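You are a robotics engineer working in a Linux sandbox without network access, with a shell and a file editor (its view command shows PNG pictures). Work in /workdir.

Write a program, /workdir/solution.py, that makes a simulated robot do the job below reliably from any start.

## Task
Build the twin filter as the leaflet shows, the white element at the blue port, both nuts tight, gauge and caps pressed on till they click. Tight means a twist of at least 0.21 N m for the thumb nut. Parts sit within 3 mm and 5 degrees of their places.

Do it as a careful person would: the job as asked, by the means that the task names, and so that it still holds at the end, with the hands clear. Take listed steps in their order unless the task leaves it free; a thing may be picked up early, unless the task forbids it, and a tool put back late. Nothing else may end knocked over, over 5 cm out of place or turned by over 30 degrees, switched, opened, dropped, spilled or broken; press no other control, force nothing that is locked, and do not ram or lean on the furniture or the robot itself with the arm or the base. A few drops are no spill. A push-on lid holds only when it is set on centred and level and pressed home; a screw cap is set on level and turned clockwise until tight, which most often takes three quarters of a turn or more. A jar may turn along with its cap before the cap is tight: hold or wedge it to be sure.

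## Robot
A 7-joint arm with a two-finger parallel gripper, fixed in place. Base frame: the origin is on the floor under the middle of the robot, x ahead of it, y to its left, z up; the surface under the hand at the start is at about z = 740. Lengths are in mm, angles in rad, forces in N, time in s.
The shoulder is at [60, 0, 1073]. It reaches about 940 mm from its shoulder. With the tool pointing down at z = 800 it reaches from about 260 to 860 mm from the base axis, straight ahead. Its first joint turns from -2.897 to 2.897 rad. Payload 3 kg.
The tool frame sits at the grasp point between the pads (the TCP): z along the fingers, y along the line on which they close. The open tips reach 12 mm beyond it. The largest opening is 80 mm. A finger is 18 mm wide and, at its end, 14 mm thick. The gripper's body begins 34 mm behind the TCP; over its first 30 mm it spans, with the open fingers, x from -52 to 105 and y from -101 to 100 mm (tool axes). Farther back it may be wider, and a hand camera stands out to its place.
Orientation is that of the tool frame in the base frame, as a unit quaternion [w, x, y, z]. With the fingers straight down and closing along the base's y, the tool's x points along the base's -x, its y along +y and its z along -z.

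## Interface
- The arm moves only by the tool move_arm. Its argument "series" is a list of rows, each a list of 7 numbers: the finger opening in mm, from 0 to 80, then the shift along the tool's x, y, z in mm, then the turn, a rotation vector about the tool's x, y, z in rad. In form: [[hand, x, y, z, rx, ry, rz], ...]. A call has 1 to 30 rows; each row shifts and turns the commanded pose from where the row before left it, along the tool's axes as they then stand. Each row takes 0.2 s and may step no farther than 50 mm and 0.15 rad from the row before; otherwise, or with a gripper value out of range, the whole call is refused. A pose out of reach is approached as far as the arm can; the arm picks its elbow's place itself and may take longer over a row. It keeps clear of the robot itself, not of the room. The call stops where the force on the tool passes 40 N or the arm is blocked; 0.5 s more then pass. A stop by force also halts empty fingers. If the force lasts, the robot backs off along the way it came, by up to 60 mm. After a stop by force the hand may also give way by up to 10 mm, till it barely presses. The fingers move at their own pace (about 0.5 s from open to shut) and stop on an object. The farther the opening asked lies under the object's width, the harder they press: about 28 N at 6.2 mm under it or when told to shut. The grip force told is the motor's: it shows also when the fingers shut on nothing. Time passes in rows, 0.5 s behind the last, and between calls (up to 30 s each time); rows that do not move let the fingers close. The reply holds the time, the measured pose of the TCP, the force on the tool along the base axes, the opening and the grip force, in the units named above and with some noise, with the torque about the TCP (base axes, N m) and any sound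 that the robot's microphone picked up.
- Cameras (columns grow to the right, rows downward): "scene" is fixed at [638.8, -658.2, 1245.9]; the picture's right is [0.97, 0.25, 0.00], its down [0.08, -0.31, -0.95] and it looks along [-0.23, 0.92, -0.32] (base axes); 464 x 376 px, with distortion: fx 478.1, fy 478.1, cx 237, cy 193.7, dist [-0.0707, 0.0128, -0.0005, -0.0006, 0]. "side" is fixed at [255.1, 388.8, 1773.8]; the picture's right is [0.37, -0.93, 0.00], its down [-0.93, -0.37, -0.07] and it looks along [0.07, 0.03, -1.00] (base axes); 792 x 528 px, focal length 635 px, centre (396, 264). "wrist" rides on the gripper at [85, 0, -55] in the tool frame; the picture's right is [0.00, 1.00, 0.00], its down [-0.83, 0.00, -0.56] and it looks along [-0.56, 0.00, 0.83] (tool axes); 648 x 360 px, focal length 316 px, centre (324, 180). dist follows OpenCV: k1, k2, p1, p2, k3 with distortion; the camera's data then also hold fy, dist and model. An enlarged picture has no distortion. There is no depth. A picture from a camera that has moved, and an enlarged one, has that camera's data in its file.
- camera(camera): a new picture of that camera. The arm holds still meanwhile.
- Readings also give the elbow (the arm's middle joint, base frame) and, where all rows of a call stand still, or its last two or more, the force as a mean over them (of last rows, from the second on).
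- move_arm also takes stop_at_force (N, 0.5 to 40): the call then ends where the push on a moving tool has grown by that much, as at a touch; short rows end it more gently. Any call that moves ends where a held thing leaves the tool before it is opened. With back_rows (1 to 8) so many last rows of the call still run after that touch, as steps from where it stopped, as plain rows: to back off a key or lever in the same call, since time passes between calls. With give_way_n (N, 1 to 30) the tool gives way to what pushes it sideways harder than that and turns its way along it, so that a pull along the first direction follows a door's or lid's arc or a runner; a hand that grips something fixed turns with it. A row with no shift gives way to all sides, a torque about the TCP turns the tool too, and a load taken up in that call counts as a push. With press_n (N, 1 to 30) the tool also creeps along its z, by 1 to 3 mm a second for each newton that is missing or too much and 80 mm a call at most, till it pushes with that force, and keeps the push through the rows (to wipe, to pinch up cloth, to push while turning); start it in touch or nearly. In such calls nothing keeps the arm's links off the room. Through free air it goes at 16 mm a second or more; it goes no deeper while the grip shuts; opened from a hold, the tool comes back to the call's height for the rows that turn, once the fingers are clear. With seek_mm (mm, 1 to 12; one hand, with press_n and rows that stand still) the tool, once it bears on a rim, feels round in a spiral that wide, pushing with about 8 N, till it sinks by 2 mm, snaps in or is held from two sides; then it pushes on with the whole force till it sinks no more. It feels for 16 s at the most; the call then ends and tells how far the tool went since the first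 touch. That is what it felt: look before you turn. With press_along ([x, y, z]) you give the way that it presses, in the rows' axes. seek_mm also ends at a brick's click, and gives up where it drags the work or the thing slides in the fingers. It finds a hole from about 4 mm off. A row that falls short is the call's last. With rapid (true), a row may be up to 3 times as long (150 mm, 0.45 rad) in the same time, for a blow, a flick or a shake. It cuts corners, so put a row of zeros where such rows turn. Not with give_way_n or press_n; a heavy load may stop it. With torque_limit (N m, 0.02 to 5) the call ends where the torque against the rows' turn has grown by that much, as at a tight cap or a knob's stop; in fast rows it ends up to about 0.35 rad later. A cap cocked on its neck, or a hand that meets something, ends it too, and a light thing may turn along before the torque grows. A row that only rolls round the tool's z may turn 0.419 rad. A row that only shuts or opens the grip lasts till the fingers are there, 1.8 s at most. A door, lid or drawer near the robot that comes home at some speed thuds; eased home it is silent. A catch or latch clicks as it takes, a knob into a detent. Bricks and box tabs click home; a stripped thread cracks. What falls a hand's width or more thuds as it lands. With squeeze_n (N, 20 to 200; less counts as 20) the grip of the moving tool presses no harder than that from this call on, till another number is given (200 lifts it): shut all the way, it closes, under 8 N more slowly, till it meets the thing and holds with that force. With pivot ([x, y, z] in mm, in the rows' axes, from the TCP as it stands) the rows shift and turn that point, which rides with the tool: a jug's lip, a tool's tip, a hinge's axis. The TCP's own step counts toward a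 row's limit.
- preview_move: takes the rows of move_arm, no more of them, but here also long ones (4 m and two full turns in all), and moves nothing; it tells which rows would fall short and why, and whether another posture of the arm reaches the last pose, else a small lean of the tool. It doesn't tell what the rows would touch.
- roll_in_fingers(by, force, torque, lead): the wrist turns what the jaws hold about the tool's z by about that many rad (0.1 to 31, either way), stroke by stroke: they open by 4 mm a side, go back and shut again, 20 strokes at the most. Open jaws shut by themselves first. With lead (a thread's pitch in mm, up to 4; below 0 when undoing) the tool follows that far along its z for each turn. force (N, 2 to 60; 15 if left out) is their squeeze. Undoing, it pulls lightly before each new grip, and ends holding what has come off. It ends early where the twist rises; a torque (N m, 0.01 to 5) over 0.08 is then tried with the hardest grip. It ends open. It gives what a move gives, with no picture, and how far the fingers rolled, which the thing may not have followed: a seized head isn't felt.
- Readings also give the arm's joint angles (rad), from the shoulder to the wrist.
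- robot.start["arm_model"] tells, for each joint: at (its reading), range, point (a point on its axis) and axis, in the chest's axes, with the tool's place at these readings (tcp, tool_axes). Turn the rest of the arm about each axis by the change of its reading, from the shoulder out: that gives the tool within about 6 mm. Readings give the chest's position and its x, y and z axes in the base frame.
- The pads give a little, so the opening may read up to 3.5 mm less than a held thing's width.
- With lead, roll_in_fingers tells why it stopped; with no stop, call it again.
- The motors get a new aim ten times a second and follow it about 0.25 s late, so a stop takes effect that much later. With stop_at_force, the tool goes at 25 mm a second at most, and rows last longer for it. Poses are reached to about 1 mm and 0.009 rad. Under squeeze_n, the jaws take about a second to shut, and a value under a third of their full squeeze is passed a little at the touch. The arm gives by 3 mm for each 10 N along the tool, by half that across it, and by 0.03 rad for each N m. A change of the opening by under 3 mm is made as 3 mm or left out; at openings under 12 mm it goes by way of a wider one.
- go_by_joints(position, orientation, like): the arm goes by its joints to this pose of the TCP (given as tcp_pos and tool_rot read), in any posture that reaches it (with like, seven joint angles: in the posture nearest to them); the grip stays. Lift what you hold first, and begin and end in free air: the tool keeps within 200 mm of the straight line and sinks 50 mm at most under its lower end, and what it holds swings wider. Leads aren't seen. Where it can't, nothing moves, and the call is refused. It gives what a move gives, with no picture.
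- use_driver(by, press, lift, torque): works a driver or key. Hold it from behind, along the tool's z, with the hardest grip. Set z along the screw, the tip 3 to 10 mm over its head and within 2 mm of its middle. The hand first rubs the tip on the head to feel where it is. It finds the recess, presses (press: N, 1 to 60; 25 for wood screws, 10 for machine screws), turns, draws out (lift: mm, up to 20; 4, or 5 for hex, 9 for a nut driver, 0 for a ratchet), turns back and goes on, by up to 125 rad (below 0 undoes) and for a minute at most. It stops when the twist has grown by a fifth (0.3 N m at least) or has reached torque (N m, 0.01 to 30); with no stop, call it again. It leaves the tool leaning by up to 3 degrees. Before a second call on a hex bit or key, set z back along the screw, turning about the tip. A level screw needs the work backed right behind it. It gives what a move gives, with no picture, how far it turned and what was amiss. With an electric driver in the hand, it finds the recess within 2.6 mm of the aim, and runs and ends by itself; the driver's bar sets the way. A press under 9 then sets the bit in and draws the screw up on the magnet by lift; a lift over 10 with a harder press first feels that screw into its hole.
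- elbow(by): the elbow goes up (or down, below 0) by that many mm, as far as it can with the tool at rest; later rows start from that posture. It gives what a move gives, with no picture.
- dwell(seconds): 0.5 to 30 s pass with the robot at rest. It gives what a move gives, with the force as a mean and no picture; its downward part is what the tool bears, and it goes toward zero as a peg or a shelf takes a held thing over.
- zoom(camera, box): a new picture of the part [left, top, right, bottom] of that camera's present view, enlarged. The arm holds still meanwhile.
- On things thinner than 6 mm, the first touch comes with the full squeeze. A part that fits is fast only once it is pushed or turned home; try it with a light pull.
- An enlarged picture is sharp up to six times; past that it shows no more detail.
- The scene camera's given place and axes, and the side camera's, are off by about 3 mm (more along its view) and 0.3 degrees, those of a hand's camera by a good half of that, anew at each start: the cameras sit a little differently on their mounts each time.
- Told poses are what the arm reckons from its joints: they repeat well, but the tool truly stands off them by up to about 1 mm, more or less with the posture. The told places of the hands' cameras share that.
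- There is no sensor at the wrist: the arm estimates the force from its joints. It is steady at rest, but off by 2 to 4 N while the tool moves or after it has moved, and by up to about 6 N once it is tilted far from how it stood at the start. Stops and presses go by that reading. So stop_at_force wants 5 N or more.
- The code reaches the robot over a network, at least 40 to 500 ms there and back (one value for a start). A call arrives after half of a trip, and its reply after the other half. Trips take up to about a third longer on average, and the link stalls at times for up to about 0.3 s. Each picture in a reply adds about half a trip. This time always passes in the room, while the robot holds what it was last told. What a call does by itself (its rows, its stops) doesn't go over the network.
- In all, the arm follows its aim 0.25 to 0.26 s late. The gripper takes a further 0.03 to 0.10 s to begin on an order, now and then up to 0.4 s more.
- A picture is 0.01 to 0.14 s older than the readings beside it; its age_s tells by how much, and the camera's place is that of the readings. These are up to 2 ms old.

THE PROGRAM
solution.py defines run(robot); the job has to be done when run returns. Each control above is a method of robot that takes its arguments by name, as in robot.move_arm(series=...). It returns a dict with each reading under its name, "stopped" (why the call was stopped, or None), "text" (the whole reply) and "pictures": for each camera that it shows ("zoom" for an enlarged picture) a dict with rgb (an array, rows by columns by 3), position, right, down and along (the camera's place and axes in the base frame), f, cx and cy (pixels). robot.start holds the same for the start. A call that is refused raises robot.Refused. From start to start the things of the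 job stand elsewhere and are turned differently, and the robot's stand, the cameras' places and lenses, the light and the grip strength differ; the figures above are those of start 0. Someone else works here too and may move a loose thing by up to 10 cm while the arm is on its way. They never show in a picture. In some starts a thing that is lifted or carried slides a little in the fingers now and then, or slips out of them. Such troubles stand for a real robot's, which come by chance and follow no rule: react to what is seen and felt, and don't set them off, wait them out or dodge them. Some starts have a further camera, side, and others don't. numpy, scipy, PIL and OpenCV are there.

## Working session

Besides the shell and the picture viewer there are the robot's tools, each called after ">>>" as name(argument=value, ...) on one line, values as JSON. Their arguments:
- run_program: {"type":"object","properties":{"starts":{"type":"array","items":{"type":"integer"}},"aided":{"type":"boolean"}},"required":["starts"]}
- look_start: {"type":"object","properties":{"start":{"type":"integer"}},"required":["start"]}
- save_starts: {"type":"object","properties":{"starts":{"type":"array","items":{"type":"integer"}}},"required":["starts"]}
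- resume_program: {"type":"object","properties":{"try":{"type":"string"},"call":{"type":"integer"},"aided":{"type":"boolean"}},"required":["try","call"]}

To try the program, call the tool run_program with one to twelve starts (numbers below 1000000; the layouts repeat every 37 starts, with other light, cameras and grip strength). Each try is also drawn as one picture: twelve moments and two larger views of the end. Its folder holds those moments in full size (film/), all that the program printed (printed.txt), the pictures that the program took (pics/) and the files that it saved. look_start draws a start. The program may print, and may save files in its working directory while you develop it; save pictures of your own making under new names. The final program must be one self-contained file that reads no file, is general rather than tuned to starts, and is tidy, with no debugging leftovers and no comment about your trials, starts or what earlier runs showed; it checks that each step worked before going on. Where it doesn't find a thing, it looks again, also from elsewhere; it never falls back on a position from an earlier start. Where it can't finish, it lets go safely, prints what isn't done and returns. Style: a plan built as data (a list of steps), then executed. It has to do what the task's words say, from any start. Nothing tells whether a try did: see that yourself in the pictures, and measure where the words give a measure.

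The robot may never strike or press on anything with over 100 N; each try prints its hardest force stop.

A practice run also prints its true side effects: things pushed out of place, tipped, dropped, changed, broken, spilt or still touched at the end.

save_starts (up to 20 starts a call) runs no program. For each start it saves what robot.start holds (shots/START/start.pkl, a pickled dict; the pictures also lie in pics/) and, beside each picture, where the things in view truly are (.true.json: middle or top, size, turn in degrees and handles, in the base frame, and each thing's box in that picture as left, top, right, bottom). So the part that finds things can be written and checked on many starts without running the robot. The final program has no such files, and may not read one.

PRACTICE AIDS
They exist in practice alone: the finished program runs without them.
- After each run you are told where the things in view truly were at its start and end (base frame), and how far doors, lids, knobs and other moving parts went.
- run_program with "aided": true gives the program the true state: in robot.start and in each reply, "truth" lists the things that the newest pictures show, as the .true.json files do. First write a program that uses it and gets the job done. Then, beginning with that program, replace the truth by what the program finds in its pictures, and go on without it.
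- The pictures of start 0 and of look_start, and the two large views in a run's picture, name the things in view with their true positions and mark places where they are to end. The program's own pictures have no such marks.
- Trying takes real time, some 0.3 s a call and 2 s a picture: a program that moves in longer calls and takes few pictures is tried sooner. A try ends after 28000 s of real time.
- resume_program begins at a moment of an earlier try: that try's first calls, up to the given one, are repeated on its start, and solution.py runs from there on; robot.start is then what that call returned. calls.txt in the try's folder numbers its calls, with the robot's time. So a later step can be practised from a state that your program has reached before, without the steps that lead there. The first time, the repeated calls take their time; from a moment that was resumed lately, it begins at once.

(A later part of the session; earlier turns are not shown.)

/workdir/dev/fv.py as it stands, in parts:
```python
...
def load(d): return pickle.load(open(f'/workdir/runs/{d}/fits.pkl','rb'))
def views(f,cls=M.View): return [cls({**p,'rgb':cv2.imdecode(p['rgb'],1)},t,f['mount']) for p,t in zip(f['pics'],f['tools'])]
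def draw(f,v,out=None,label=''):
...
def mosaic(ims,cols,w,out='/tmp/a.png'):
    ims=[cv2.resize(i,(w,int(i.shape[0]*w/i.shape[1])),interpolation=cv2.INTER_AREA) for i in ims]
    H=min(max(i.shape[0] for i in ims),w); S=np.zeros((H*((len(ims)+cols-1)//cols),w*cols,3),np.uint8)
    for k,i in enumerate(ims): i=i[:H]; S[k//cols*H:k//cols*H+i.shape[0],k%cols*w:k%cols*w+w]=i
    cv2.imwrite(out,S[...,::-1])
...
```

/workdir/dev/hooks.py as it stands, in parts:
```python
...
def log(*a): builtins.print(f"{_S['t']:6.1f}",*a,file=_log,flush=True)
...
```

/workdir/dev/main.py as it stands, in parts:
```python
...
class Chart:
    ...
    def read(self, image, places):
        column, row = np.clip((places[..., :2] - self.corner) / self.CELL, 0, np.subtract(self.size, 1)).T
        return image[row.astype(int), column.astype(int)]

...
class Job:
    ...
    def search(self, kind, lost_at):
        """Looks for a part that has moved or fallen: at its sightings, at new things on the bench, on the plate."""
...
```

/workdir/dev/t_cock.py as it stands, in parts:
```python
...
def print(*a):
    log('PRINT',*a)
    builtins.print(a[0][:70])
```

>>> run_program(starts=[90,84,81,79], aided=true)

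```text
start 90: the program ran to its end; ended at 2665 s after 1152 calls; force stops 0; side effects: none; picture: runs/029_start90/film.png
truly, at the start (base frame, mm): filter manifold middle [357.0, 440.0, 802.0], turned 157.0 degrees; seal ring middle [549.0, 501.0, 755.0], turned -43.0 degrees; support core middle [386.0, 645.0, 767.0], turned -49.0 degrees; white filter element middle [559.0, 356.0, 767.0], turned -114.0 degrees; polished tube middle [149.0, 806.0, 775.0], turned -102.0 degrees; tube lid middle [380.0, 769.0, 748.0], turned 2.0 degrees; seal ring middle [606.0, 448.0, 755.0], turned -43.0 degrees; support core middle [615.0, 568.0, 767.0], turned -101.0 degrees; black filter element middle [206.0, 614.0, 767.0], turned -34.0 degrees; polished tube middle [513.0, 228.0, 775.0], turned -67.0 degrees; tube lid middle [702.0, 195.0, 748.0], turned -19.0 degrees; thumb nut middle [434.0, 570.0, 749.0], turned 50.0 degrees; blue port cap middle [479.0, 657.0, 751.0], turned -177.0 degrees; thumb nut middle [665.0, 368.0, 749.0], turned 97.0 degrees; red port cap middle [725.0, 452.0, 751.0], turned 53.0 degrees; pressure gauge middle [774.0, 357.0, 756.0], turned 97.0 degrees
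truly, at the end (base frame, mm): filter manifold middle [357.0, 438.0, 802.0], turned 157.0 degrees; seal ring middle [301.0, 448.0, 768.0], turned -5.0 degrees; support core middle [403.0, 405.0, 805.0], turned 142.0 degrees; white filter element middle [404.0, 405.0, 805.0], turned -89.0 degrees; polished tube middle [302.0, 448.0, 805.0], turned -155.0 degrees; tube lid middle [302.0, 449.0, 841.0], turned -9.0 degrees; seal ring middle [403.0, 405.0, 768.0], turned -112.0 degrees; support core middle [302.0, 448.0, 805.0], turned 3.0 degrees; black filter element middle [303.0, 449.0, 805.0], turned -29.0 degrees; polished tube middle [403.0, 405.0, 805.0], turned -54.0 degrees; tube lid middle [403.0, 405.0, 841.0], turned 39.0 degrees; thumb nut middle [301.0, 448.0, 857.0], turned -39.0 degrees; blue port cap middle [460.0, 380.0, 782.0], turned -149.0 degrees; thumb nut middle [402.0, 405.0, 857.0], turned 30.0 degrees; red port cap middle [243.0, 473.0, 782.0], turned -63.0 degrees; pressure gauge middle [368.0, 465.0, 788.0], turned -171.0 degrees
Setback: the fingers didn't close on the support core.
Setback: the stud at the red port isn't where it was.
Setback: the arm didn't get through (stopped in row 5: the held thing 
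Setback: the arm didn't get through (stopped in row 13: the held thing
Setback: the arm didn't get through (stopped in row 3: the held thing

start 84: the program ran to its end; ended at 2582 s after 1037 calls; force stops 0; side effects: none; picture: runs/029_start84/film.png
truly, at the start (base frame, mm): filter manifold middle [326.0, 372.0, 802.0], turned -53.0 degrees; seal ring middle [376.0, 501.0, 755.0], turned -41.0 degrees; support core middle [145.0, 373.0, 767.0], turned 166.0 degrees; white filter element middle [477.0, 193.0, 767.0], turned 105.0 degrees; polished tube middle [83.0, 710.0, 775.0], turned 130.0 degrees; tube lid middle [8.0, 577.0, 748.0], turned 155.0 degrees; seal ring middle [435.0, 449.0, 755.0], turned -41.0 degrees; support core middle [578.0, 171.0, 767.0], turned 17.0 degrees; black filter element middle [170.0, 614.0, 767.0], turned -115.0 degrees; polished tube middle [702.0, 112.0, 775.0], turned 153.0 degrees; tube lid middle [594.0, 353.0, 748.0], turned 83.0 degrees; thumb nut middle [370.0, 668.0, 749.0], turned -139.0 degrees; blue port cap middle [332.0, 591.0, 751.0], turned -111.0 degrees; thumb nut middle [544.0, 223.0, 749.0], turned 130.0 degrees; red port cap middle [509.0, 493.0, 751.0], turned 32.0 degrees; pressure gauge middle [713.0, 289.0, 756.0], turned 126.0 degrees
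truly, at the end (base frame, mm): filter manifold middle [326.0, 372.0, 802.0], turned -53.0 degrees; seal ring middle [303.0, 423.0, 768.0], turned -135.0 degrees; support core middle [369.0, 336.0, 805.0], turned 140.0 degrees; white filter element middle [303.0, 424.0, 805.0], turned -163.0 degrees; polished tube middle [303.0, 424.0, 805.0], turned 98.0 degrees; tube lid middle [369.0, 335.0, 841.0], turned 139.0 degrees; seal ring middle [368.0, 335.0, 768.0], turned -86.0 degrees; support core middle [303.0, 424.0, 805.0], turned 53.0 degrees; black filter element middle [369.0, 335.0, 805.0], turned -130.0 degrees; polished tube middle [369.0, 336.0, 805.0], turned -152.0 degrees; tube lid middle [303.0, 423.0, 841.0], turned 115.0 degrees; thumb nut middle [303.0, 423.0, 857.0], turned 160.0 degrees; blue port cap middle [265.0, 474.0, 782.0], turned -5.0 degrees; thumb nut middle [369.0, 335.0, 857.0], turned 107.0 degrees; red port cap middle [406.0, 285.0, 782.0], turned -8.0 degrees; pressure gauge middle [302.0, 354.0, 788.0], turned -50.0 degrees
Setback: the lid has moved.

start 81: the program ran to its end; ended at 2524 s after 1181 calls; force stops 0; side effects: none; picture: runs/029_start81/film.png
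truly, at the start (base frame, mm): filter manifold middle [358.0, 379.0, 802.0], turned -43.0 degrees; seal ring middle [477.0, 552.0, 755.0], turned -77.0 degrees; support core middle [132.0, 445.0, 767.0], turned 141.0 degrees; white filter element middle [451.0, 144.0, 767.0], turned 53.0 degrees; polished tube middle [167.0, 654.0, 775.0], turned -141.0 degrees; tube lid middle [182.0, 373.0, 748.0], turned -19.0 degrees; seal ring middle [495.0, 476.0, 755.0], turned -77.0 degrees; support core middle [549.0, 299.0, 767.0], turned 147.0 degrees; black filter element middle [192.0, 492.0, 767.0], turned 71.0 degrees; polished tube middle [514.0, 61.0, 775.0], turned 70.0 degrees; tube lid middle [761.0, 281.0, 748.0], turned 66.0 degrees; thumb nut middle [371.0, 647.0, 749.0], turned -88.0 degrees; blue port cap middle [354.0, 570.0, 751.0], turned 125.0 degrees; thumb nut middle [621.0, 49.0, 749.0], turned 32.0 degrees; red port cap middle [640.0, 259.0, 751.0], turned 172.0 degrees; pressure gauge middle [742.0, 136.0, 756.0], turned 51.0 degrees
truly, at the end (base frame, mm): filter manifold middle [358.0, 378.0, 802.0], turned -43.0 degrees; seal ring middle [325.0, 424.0, 768.0], turned -11.0 degrees; support core middle [406.0, 351.0, 805.0], turned 118.0 degrees; white filter element middle [326.0, 425.0, 805.0], turned 117.0 degrees; polished tube middle [407.0, 351.0, 805.0], turned 61.0 degrees; tube lid middle [406.0, 350.0, 841.0], turned -30.0 degrees; seal ring middle [405.0, 350.0, 768.0], turned -1.0 degrees; support core middle [326.0, 424.0, 805.0], turned -177.0 degrees; black filter element middle [407.0, 351.0, 805.0], turned -8.0 degrees; polished tube middle [326.0, 425.0, 805.0], turned 129.0 degrees; tube lid middle [325.0, 424.0, 841.0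], turned 160.0 degrees; thumb nut middle [325.0, 425.0, 857.0], turned 165.0 degrees; blue port cap middle [354.0, 570.0, 751.0], turned 125.0 degrees; thumb nut middle [417.0, 331.0, 857.0], turned 32.0 degrees; red port cap middle [640.0, 259.0, 751.0], turned 172.0 degrees; pressure gauge middle [742.0, 136.0, 756.0], turned 51.0 degrees
Setback: the arm didn't get through (stopped in row 7: the held thing 
Setback: the arm didn't get through (stopped in row 4: the held thing 
Setback: the arm didn't get through (stopped in row 10: the held thing
Setback: no thumb nut was found.
Setback: no thumb nut was found.
Setback: no thumb nut was found.
Setback: no thumb nut was found.
Setback: no thumb nut was found.
Setback: no thumb nut was found.

start 79: the program ran to its end; ended at 2206 s after 939 calls; force stops 0; side effects: none; picture: runs/029_start79/film.png
truly, at the start (base frame, mm): filter manifold middle [524.0, 137.0, 802.0], turned -91.0 degrees; seal ring middle [664.0, 130.0, 755.0], turned -108.0 degrees; support core middle [407.0, 221.0, 767.0], turned 2.0 degrees; white filter element middle [595.0, -118.0, 767.0], turned 120.0 degrees; polished tube middle [713.0, 330.0, 775.0], turned 18.0 degrees; tube lid middle [497.0, 476.0, 748.0], turned -12.0 degrees; seal ring middle [640.0, 56.0, 755.0], turned -108.0 degrees; support core middle [467.0, -79.0, 767.0], turned 36.0 degrees; black filter element middle [481.0, 341.0, 767.0], turned -32.0 degrees; polished tube middle [698.0, -325.0, 775.0], turned 119.0 degrees; tube lid middle [409.0, -204.0, 748.0], turned 41.0 degrees; thumb nut middle [631.0, 308.0, 749.0], turned -116.0 degrees; blue port cap middle [648.0, 227.0, 751.0], turned -1.0 degrees; thumb nut middle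 [755.0, -124.0, 749.0], turned 49.0 degrees; red port cap middle [636.0, -30.0, 751.0], turned 132.0 degrees; pressure gauge middle [512.0, -253.0, 756.0], turned 105.0 degrees
truly, at the end (base frame, mm): filter manifold middle [524.0, 137.0, 802.0], turned -91.0 degrees; seal ring middle [537.0, 191.0, 768.0], turned -96.0 degrees; support core middle [535.0, 81.0, 805.0], turned 17.0 degrees; white filter element middle [538.0, 192.0, 805.0], turned -172.0 degrees; polished tube middle [538.0, 192.0, 805.0], turned -15.0 degrees; tube lid middle [538.0, 191.0, 841.0], turned -29.0 degrees; seal ring middle [535.0, 81.0, 768.0], turned 170.0 degrees; support core middle [538.0, 192.0, 805.0], turned 83.0 degrees; black filter element middle [534.0, 80.0, 805.0], turned -30.0 degrees; polished tube middle [536.0, 82.0, 805.0], turned 163.0 degrees; tube lid middle [535.0, 81.0, 841.0], turned 77.0 degrees; thumb nut middle [558.0, 149.0, 775.0], turned -107.0 degrees; blue port cap middle [648.0, 227.0, 751.0], turned -1.0 degrees; thumb nut middle [537.0, 191.0, 857.0], turned 19.0 degrees; red port cap middle [636.0, -30.0, 751.0], turned 132.0 degrees; pressure gauge middle [512.0, -253.0, 756.0], turned 105.0 degrees
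Setback: the lid has moved.
Setback: the thumb nut can't be taken where it is.
Setback: the thumb nut can't be taken where it is.
Setback: the thumb nut can't be taken where it is.
Setback: the thumb nut can't be taken where it is.
Setback: the thumb nut can't be taken where it is.
Setback: the thumb nut can't be taken where it is.
```

```bash
cd /workdir/runs; grep -n "STEP" 029_start81/log.txt | tail -2; awk '/STEP.*thumb nut stud at the red/{f=1} f' 029_start81/log.txt | cut -c1-230 | head -30; echo; awk '/STEP.*thumb nut stud at the red/{f=1} f' 029_start79/log.txt | cut -c1-230 | head -40
```

```text
446:1630.0 STEP #803 thumb nut stud at the blue port [0.792, 0.122, -0.068, 2.367, 0.014, 0.653, 1.126]
488:1904.6 STEP #868 thumb nut stud at the red port [1.356, 0.211, -0.415, 2.262, 0.133, 0.691, 0.712]
1904.6 STEP #868 thumb nut stud at the red port [1.356, 0.211, -0.415, 2.262, 0.133, 0.691, 0.712]
1904.6   att r/twist/lean [473.07   0.63   0.  ] room 3.0
1904.6   att r/twist/lean [472.77  -1.12   0.35] room -3.3
1904.6   att r/twist/lean [472.27  -0.7    0.55] room -2.7
1904.6   att r/twist/lean [471.91  -0.56   0.75] room -0.8
1910.0    fit find (4.2, 0) d [0.2 0.  0. ] tilt 0.000 share 0.53
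1911.8    fit find (4.2, 0) d [-0.4  0.   0. ] tilt 0.000 share 0.52
1913.7    #873 move {'stop_at_force': 12} [438.9 283.  781.1] F [1.7, 0.1, 1.6] gap 42.5  
1914.9    #874 move  [439.1 282.8 781.4] F [0.3, -0.7, 0.9] gap 29.3  
1914.9    fit see_held (4.2, 0) d [-0.   0.2  0.2] tilt 0.035 share 0.47
1914.9   grasped [-0.25  0.   -1.6 ] lean 0.00 top z 783.0 truth d [-0.15 -0.05] z [766.0, 783.0] tilt 1
1914.9 DROP thumb nut 99
1914.9    MIDWAY 0.7 [416.68 330.34 895.44]
1919.0    #877 move  [416.7 330.6 895.6] F [0.6, -0.6, 0.2] gap 55.3  
1920.4    #878 move  [416.8 330.5 895.5] F [0.4, -0.7, 0.1] gap 0.0  
1920.4 PRINT Setback: T.
1921.4    #879 move  [416.7 330.6 895.5] F [0.6, -0.6, 0.2] gap 8.0  
1966.3   EXAMINE thumb nut [438. 306.] {0.0: 0.11, 3.1: 0.1, 1.6: 0.12} -> None truth d [-20.77  25.39] z [849.0, 866.0] tilt 0 cpu 4
1981.1   EXAMINE thumb nut [385. 355.] {0.0: 0.05, 3.1: 0.06, 1.6: 0.13} -> None truth d [ 31.91 -23.69] z [849.0, 866.0] tilt 0 cpu 4
1995.9   EXAMINE thumb nut [332. 404.] {0.0: 0.14, 3.1: 0.12, 1.6: 0.13} -> None truth d [-7.4  21.24] z [849.0, 866.0] tilt 0 cpu 5
2012.5   EXAMINE thumb nut [280. 453.] {0.0: 0.14, 3.1: 0.1, 1.6: 0.15} -> None truth d [ 45.28 -27.84] z [849.0, 866.0] tilt 0 cpu 4
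2012.5 survey cpu 26.5 3 ['thumb nut']
2012.5 PRINT Setback: no thumb nut was found.
2018.0    #928 move  [279.5 452.3 954.3] F [0.9, -1.4, 0.3] gap 8.0  
2063.2   EXAMINE thumb nut [478. 806.] {0.0: 0.04, 3.1: 0.06, 1.6: 0.17} -> None truth d [-152.54 -380.97] z [849.0, 866.0] tilt 0 cpu 3
2078.1   EXAMINE thumb nut [280. 453.] {0.0: 0.13, 3.1: 0.09, 1.6: 0.13} -> None truth d [ 45.28 -27.84] z [849.0, 866.0] tilt 0 cpu 4
2092.7   EXAMINE thumb nut [332. 404.] {0.0: 0.14, 3.1: 0.11, 1.6: 0.16} -> None truth d [-7.4  21.24] z [849.0, 866.0] tilt 0 cpu 5
2108.7   EXAMINE thumb nut [385. 355.] {0.0: 0.05, 3.1: 0.05, 1.6: 0.11} -> None truth d [ 31.91 -23.69] z [849.0, 866.0] tilt 0 cpu 5
2124.9   EXAMINE thumb nut [438. 306.] {0.0: 0.12, 3.1: 0.11, 1.6: 0.13} -> None truth d [-20.77  25.39] z [849.0, 866.0] tilt 0 cpu 4
2124.9 survey cpu 29.8 3 ['thumb nut']

1794.4 STEP #761 thumb nut stud at the red port [0.072, 0.213, 0.394, 2.258, -0.133, 0.693, -0.922]
1794.4   att r/twist/lean [599.     2.75   0.  ] room 9.4
1799.5    fit find (4.2, 0) d [0.4 0.  0. ] tilt 0.000 share 0.56
1802.0    fit find (4.2, 0) d [0.4 0.  0. ] tilt 0.000 share 0.65
1804.5    #766 move {'stop_at_force': 12} [596.8 266.  754.4] F [-1.6, 1.1, 1.0] gap 41.7  
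1805.9    #767 move  [596.7 266.  754.4] F [-1.5, 0.9, 1.2] gap 27.3  
1805.9    fit see_held (4.2, 0) d [-0.   0.4  0.6] tilt 0.018 share 0.44
1805.9   grasped [ 0.5  0.  -2.6] lean 0.00 top z 757.0 truth d [ 0.8  -0.05] z [740.0, 757.0] tilt 0
1805.9 DROP thumb nut 91
1805.9    MIDWAY 0.63 [557.4  148.93 894.4 ]
1811.0    #770 move  [557.5 148.9 894.8] F [-0.2, 2.1, 1.3] gap 55.5  {'heard': 'thud'}
1812.6    #771 move  [557.5 148.9 894.8] F [-0.2, 2.2, 1.3] gap 0.0  
1812.6 PRINT Setback: T.
1814.0    #772 move  [557.5 148.9 894.8] F [-0.2, 2.2, 1.4] gap 8.1  
1861.9   EXAMINE thumb nut [524. 172.] {0.0: 0.35, 3.1: 0.19, 1.6: 0.15} -> (array([557.5, 149.2, 774.5]), np.float64(0.0), 0.0) truth d [ 0.48 -0.17] z [766.0, 783.0] tilt 0 cpu 4
1861.9 survey cpu 13.5 4 []
1861.9   att r/twist/lean [519.27  -1.47   0.  ] room -11.7
1861.9   att r/twist/lean [519.3   -1.61   0.35] room -9.3
1861.9   att r/twist/lean [519.39  -1.68   0.55] room -18.6
1861.9   att r/twist/lean [517.92  -0.14   0.75] room -18.7
1861.9 PRINT Setback: the thumb nut can't be taken where it is.
1870.5    #797 move  [524.9 172.6 955.3] F [-1.8, 0.6, 0.0] gap 8.1  
1928.1   EXAMINE thumb nut [978.  43.] {0.0: 0.06, 3.1: 0.07, 1.6: 0.21} -> None truth d [-419.59  106.  ] z [766.0, 783.0] tilt 0 cpu 4
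1946.7   EXAMINE thumb nut [524. 172.] {0.0: 0.34, 3.1: 0.18, 1.6: 0.15} -> (array([557.5, 149.2, 774.5]), np.float64(0.0), 0.0) truth d [ 0.48 -0.17] z [766.0, 783.0] tilt 0 cpu 4
1946.7 survey cpu 21.1 4 []
1946.7   att r/twist/lean [519.27  -1.47   0.  ] room -11.7
1946.7   att r/twist/lean [519.3   -1.61   0.35] room -9.3
1946.7   att r/twist/lean [519.39  -1.68   0.55] room -18.6
1946.7   att r/twist/lean [517.92  -0.14   0.75] room -18.7
1946.7 PRINT Setback: the thumb nut can't be taken where it is.
1954.8    #831 move  [524.4 172.9 955.3] F [-0.8, 2.0, 0.4] gap 8.1  
2003.8   EXAMINE thumb nut [524. 172.] {0.0: 0.33, 3.1: 0.18, 1.6: 0.15} -> (array([557.5, 149.4, 774.5]), np.float64(0.0), 0.0) truth d [ 0.48 -0.37] z [766.0, 783.0] tilt 0 cpu 4
2003.8 survey cpu 12.3 4 []
2003.8   att r/twist/lean [519.33  -1.47   0.  ] room -11.6
2003.8   att r/twist/lean [519.36  -1.61   0.35] room -9.3
2003.8   att r/twist/lean [519.45  -1.69   0.55] room -18.4
2003.8   att r/twist/lean [517.98  -0.14   0.75] room -18.9
2003.8 PRINT Setback: the thumb nut can't be taken where it is.
2011.2    #856 move  [524.2 172.4 955.1] F [-2.0, 1.3, 1.8] gap 8.1  
2062.2   EXAMINE thumb nut [524. 172.] {0.0: 0.34, 3.1: 0.18, 1.6: 0.16} -> (array([557.5, 149. , 774.5]), np.float64(0.0), 0.0) truth d [0.48 0.03] z [766.0, 783.0] tilt 0 cpu 4
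```

View /workdir/runs/029_start79/film.png

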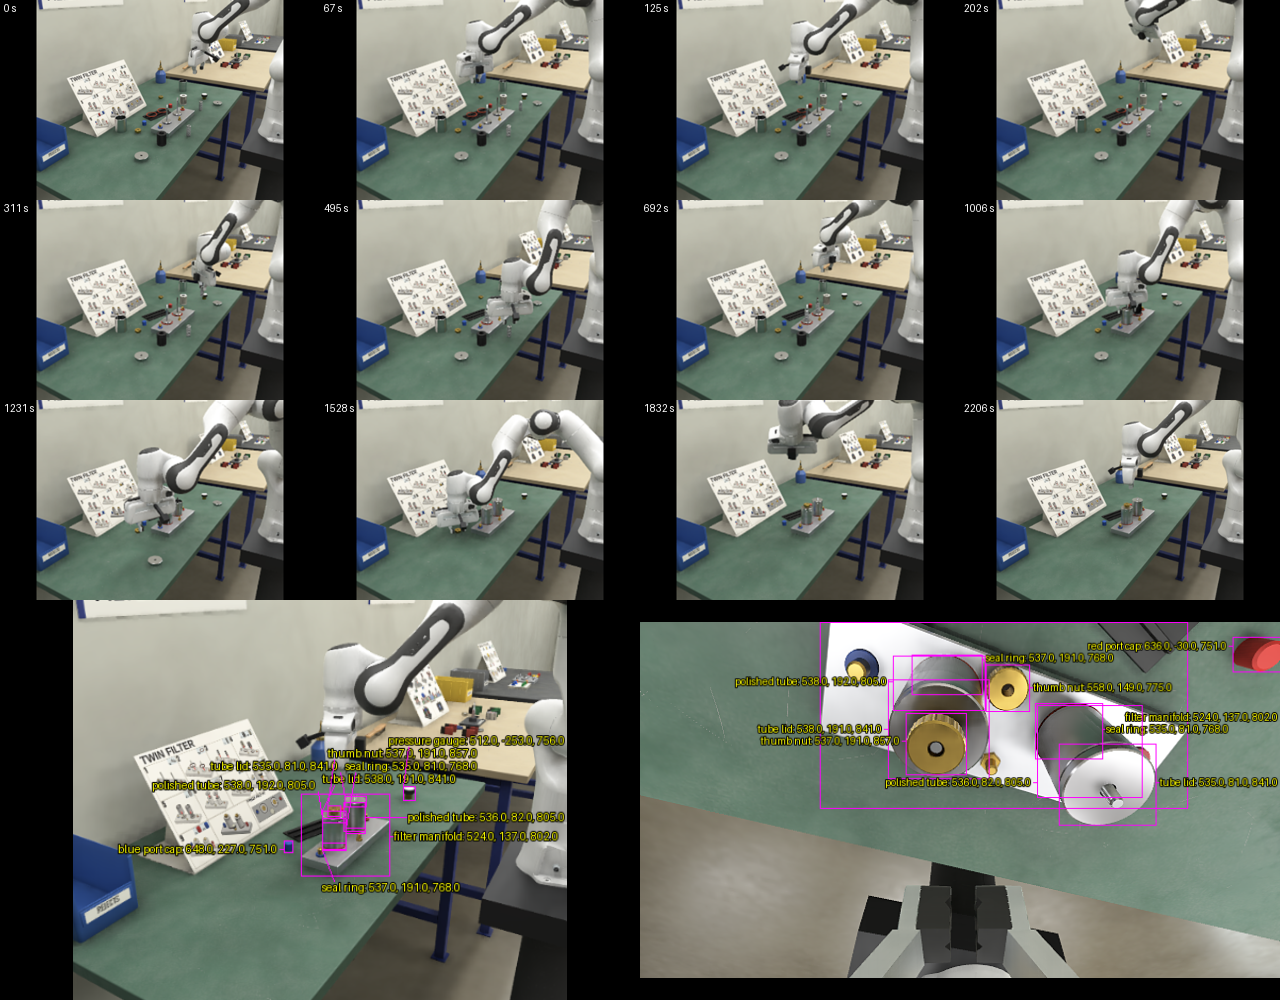

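```bash
cd /workdir/runs; grep -B8 -A6 "red port isn't where" 029_start90/log.txt | cut -c1-200; echo; grep -B4 "has moved" 029_start84/log.txt 029_start79/log.txt | cut -c1-200; echo; grep -h "left the tool" 02[2-9]_*/log.txt | grep -v PRINT | cut -c1-120 | tail -30; grep -c SHORT 029*/log.txt
```

```text
 882.2    #445 move {'stop_at_force': 12} [202.5 604.  793. ] F [0.5, 1.2, -0.3] gap 53.8  
 884.0    #446 move  [202.5 603.9 792.9] F [0.6, 1.1, -0.3] gap 40.3  
 884.0    fit see_held (10.6, 1) d [ 0.  -0.4  0.2] tilt 0.000 share 0.59
 884.0   grasped [ 0.61  0.   -2.1 ] lean -0.00 top z 795.0 truth d [0.1  0.24] z [740.0, 795.0] tilt 0
 884.0   att r/twist/lean [511.6   -0.79  -0.  ] room 15.6
 888.4    fit see_held (10.6, 1) d [ 0.  -0.4 -0. ] tilt -0.007 share 0.58
 888.4   held [ 0.61  0.   -2.1 ] lean -0.00 top z 935.7 truth d [-0.07  0.15] z [881.0, 936.0] tilt 0
 888.4    fit find (4.6, 1.4) d [ 1.6 -4.4  0. ] tilt 0.000 share 0.17
 888.4 PRINT Setback: the stud at the red port isn't where it was.
 888.4   att r/twist/lean [680.    -0.45  -0.  ] room 36.3
 895.4    #452 move {'stop_at_force': 12} [331.7 623.3 805.5] F [-0.6, 0.4, 0.4] gap 40.3  
 897.9    #453 move {'stop_at_force': 6} [331.6 623.6 793.1] F [0.2, -0.3, 0.3] gap 40.3 stopped in row 9: the force on the tool changed by 
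 899.2    #454 move  [331.6 623.7 793.1] F [0.1, -0.2, -0.1] gap 51.2  
 901.9    #456 move  [331.9 622.6 895. ] F [-0.1, 1.3, -1.0] gap 59.4  
 920.2 survey cpu 10.1 10 []

029_start84/log.txt-1348.3 STEP #629 lid stud at the red port [1.189, 0.115, -0.202, 2.379, 0.042, 0.651, 1.087]
029_start84/log.txt-1348.3   att r/twist/lean [577.12  -1.09   0.  ] room 20.5
029_start84/log.txt-1353.4    fit find (4.4, 0.3) d [-0.4 -0.2  0. ] tilt 0.000 share 0.60
029_start84/log.txt-1355.7    fit find (4.4, 0.3) d [-2.4 -2.4  0. ] tilt 0.000 share 0.02
029_start84/log.txt:1355.7 PRINT Setback: the lid has moved.
--
029_start79/log.txt-1129.6   att r/twist/lean [403.83  -1.35   0.35] room 12.0
029_start79/log.txt-1129.6   att r/twist/lean [644.78  -1.38   0.  ] room 28.9
029_start79/log.txt-1135.4    fit find (4.4, 0.3) d [ 1.2 -0.6  0. ] tilt 0.000 share 0.62
029_start79/log.txt-1137.7    fit find (4.4, 0.3) d [3.  2.8 0. ] tilt 0.000 share 0.04
029_start79/log.txt:1137.7 PRINT Setback: the lid has moved.

 186.1    #115 move  [540.  138.2 901.3] F [-0.6, 0.8, 0.9] gap 0.0 stopped in row 4: the held thing left the tool; th 
 177.6    #88 move  [570.2 186.3 934.6] F [0.8, 0.6, 0.0] gap 0.0 stopped in row 7: the held thing left the tool; th {'h
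 295.0    #133 move  [619.5  22.9 927.1] F [0.7, 0.6, 0.3] gap 0.0 stopped in row 30: the held thing left the tool; t {'
 513.2    #312 move  [227.3 700.1 848.8] F [-0.8, -0.3, -0.5] gap 0.0 stopped in row 4: the held thing left the tool; th
 184.7    #126 move  [364.8 344.9 923.7] F [0.1, 0.3, 0.6] gap 0.0 stopped in row 3: the held thing left the tool; th 
 346.1    #249 move  [455.5 230.1 901.2] F [0.7, 0.3, 0.0] gap 0.0 stopped in row 11: the held thing left the tool; t {'
 293.1    #202 move  [753.8 -92.3 904.7] F [-0.8, -1.0, -0.1] gap 0.0 stopped in row 4: the held thing left the tool; th
 307.2    #211 move  [111.6 610.8 944.5] F [-0.8, -1.4, 1.4] gap 0.0 stopped in row 8: the held thing left the tool; th 
 684.3    #350 move  [644.8 401.6 841.9] F [-1.8, -0.8, 0.4] gap 0.0 stopped in row 4: the held thing left the tool; th 
 280.3    #201 move  [ 92.9 675.9 903.9] F [0.6, 0.4, -0.3] gap 0.0 stopped in row 4: the held thing left the tool; th 
1001.1    #561 move  [508.2  97.9 944.6] F [1.2, -2.0, -0.6] gap 0.0 stopped in row 8: the held thing left the tool; th 
1221.7    #686 move  [183.8 373.5 866.3] F [2.0, -0.1, -0.1] gap 0.0 stopped in row 4: the held thing left the tool; th 
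 859.3    #471 move  [161.4 624.1 944.2] F [-0.2, -1.4, -0.3] gap 0.0 stopped in row 7: the held thing left the tool; th
1271.9    #650 move  [598.5 374.2 860.1] F [1.4, -1.7, 0.7] gap 0.0 stopped in row 4: the held thing left the tool; th 
1392.9    #703 move  [173.1 397.1 906.7] F [0.6, -2.3, 0.8] gap 0.0 stopped in row 10: the held thing left the tool; t {
1078.5    #554 move  [152.  805.4 928.7] F [0.0, -0.1, 0.6] gap 0.0 stopped in row 5: the held thing left the tool; th 
1379.1    #689 move  [573.5 284.  900.5] F [0.1, 0.2, -0.1] gap 0.0 stopped in row 13: the held thing left the tool; t {
2246.6    #938 move  [672.7 305.7 860.6] F [0.7, 0.6, -0.5] gap 0.0 stopped in row 3: the held thing left the tool; th 
029_start79/log.txt:0
029_start81/log.txt:0
029_start84/log.txt:0
029_start90/log.txt:0
```

```bash
cd /workdir/dev; python - <<'EOF'
from fv import *
F=load('029_start90')
idx=[i for i,f in enumerate(F) if f['who']=='find' and f['circles'][0][0]==4.6 and 700<f['t']<1000]
print([(i,F[i]['t'],round(float(F[i]['out'][2]),2),(F[i]['out'][0]-F[i]['centre']).round(1)) for i in idx])
mosaic([draw(F[i],views(F[i])[0],label=str(i)) for i in idx],3,430)
EOF
grep -h "fit find (4.6, 1.4)" ../runs/02[2-9]_*/log.txt | awk '{print $NF}' | sort -n | head -30 | tr '\n' ' '; awk '$1>900 && $1<960' ../runs/029_start90/log.txt | cut -c1-160
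```

```text
[(61, 795.1, 0.34, array([0.6, 0. , 0. ])), (73, 888.4, 0.17, array([ 1.6, -4.4,  0. ])), (79, 944.8, 0.44, array([ 0.2, -0.6,  0. ]))]
0.17 0.22 0.27 0.34 0.34 0.34 0.36 0.36 0.36 0.36 0.37 0.37 0.38 0.38 0.38 0.38 0.38 0.39 0.39 0.39 0.39 0.39 0.39 0.39 0.40 0.40 0.41 0.41 0.41 0.42  901.9    #456 move  [331.9 622.6 895. ] F [-0.1, 1.3, -1.0] gap 59.4  
 920.2 survey cpu 10.1 10 []
 920.2   att r/twist/lean [678.26   1.72   0.  ] room 36.3
 935.8    fit find (10.6, 1) d [0.6 0.6 0. ] tilt 0.000 share 0.69
 937.8    fit find (10.6, 1) d [0.2 0.  0. ] tilt 0.000 share 0.67
 939.8    #475 move {'stop_at_force': 12} [331.4 621.  793.1] F [0.8, 0.6, 0.8] gap 54.5  
 941.1    #476 move  [331.5 621.  793.3] F [0.8, 0.7, 1.0] gap 40.7  
 941.1    fit see_held (10.6, 1) d [ 0.   0.4 -0. ] tilt -0.003 share 0.57
 941.1   grasped [-0.1  0.  -1.7] lean 0.00 top z 795.0 truth d [-0.4  -0.03] z [740.0, 795.0] tilt 0
 941.1   att r/twist/lean [511.15   1.38   0.  ] room 15.7
 944.8    fit see_held (10.6, 1) d [0.  0.4 0.4] tilt -0.007 share 0.59
 944.8   held [-0.1  0.  -1.7] lean 0.00 top z 935.2 truth d [-0.86  0.61] z [880.0, 935.0] tilt 0
 944.8    fit find (4.6, 1.4) d [ 0.2 -0.6  0. ] tilt 0.000 share 0.44
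 944.8    fit find (3, 0) d [-0.4  0.   0. ] tilt 0.000 share 0.35
 951.4    #483 move {'stop_at_force': 9} [303.2 449.6 838.7] F [1.4, 0.7, 0.2] gap 40.7  
 953.2    #484 move {'stop_at_force': 9} [303.6 449.9 830.5] F [-1.3, -0.6, 8.1] gap 40.7  
 955.0    #485 move  [303.6 449.8 830.4] F [0.5, 1.5, 0.2] gap 50.8  
 958.4    fit on_site (10.6, 1) d [ 0.6 -0.2 -5.2] tilt 0.000 share 0.54
 958.4   SITE black element -1.2 truth d [0.3  0.31] z [777.0, 832.0] tilt 0
 958.4 STEP #490 tube stud at the blue port [1.457, 0.159, -0.3, 2.321, 0.072, 0.668, -1.349]
 958.4   att r/twist/lean [507.74   1.29   0.  ] room 18.0
 958.4   att r/twist/lean [811.21   1.56   0.  ] room -8.6
 958.4   att r/twist/lean [811.99   1.96   0.35] room 12.8
```

View /tmp/a.png

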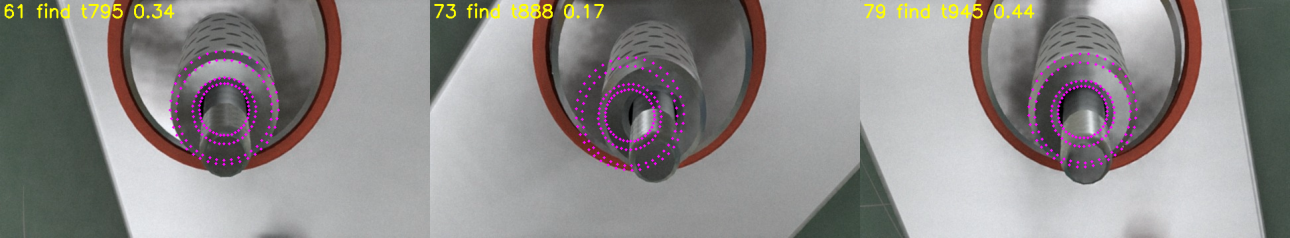

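```bash
cd /workdir/runs; python - <<'EOF'
import glob,re,numpy as np
rows=[]
for f in sorted(glob.glob('02[2-9]_*/log.txt')):
    L=open(f).read().split('\n')
    for i,l in enumerate(L):
        if 'fit find' in l and '  held ' in L[i-1]:
            m=re.search(r'fit find (\(.*?\)) d \[(.*?)\].*share ([\d.-]+)',l); d=np.array(m[2].split(),float)
            rows.append((m[1],float(m[3]),float(np.hypot(*d[:2])),f[:12]))
for k in sorted({r[0] for r in rows}):
    R=[r for r in rows if r[0]==k]; s=np.array([r[1] for r in R]); d=np.array([r[2] for r in R])
    print(k,len(R),'share min/5/50',s.min(),np.percentile(s,5).round(2),np.median(s),'d 50/95/max',np.percentile(d,[50,95,100]).round(1))
    print('    weak:',[(r[1],round(r[2],1)) for r in R if r[1]<0.33][:14],' far:',[(r[1],round(r[2],1)) for r in R if r[2]>2.2])
EOF
```

```text
(10.6, 1) 51 share min/5/50 0.44 0.49 0.54 d 50/95/max [1.2 1.8 2.1]
    weak: []  far: []
(22.5, 0) 136 share min/5/50 0.49 0.53 0.755 d 50/95/max [0.3 1.  2.4]
    weak: []  far: [(0.88, 2.4)]
(25, 1.3) 50 share min/5/50 0.39 0.54 0.615 d 50/95/max [0.6 1.3 1.4]
    weak: []  far: []
(3.3, 0) 22 share min/5/50 0.22 0.27 0.63 d 50/95/max [0.9 2.6 2.7]
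    weak: [(0.26, 1.4), (0.22, 2.1)]  far: [(0.55, 2.6), (0.66, 2.7)]
(4.4, 0.3) 46 share min/5/50 0.34 0.37 0.44 d 50/95/max [0.6 1.4 2.3]
    weak: []  far: [(0.4, 2.3)]
(4.6, 1.4) 53 share min/5/50 0.17 0.31 0.41 d 50/95/max [0.6 1.1 4.7]
    weak: [(0.22, 1.2), (0.27, 0.6), (0.17, 4.7)]  far: [(0.17, 4.7)]
(5.3, 0) 44 share min/5/50 0.59 0.61 0.68 d 50/95/max [0.6 2.2 3.3]
    weak: []  far: [(0.72, 3.3), (0.64, 2.4), (0.76, 2.3)]
```

```bash
cd /workdir/dev; cp main.py main_v030.py; cp main.py ../solution.py; python -m pyflakes ../solution.py 2>&1 | head; grep -n "truth\|open(\|pickle" ../solution.py
```

```text
python3.13: No module named pyflakes
```

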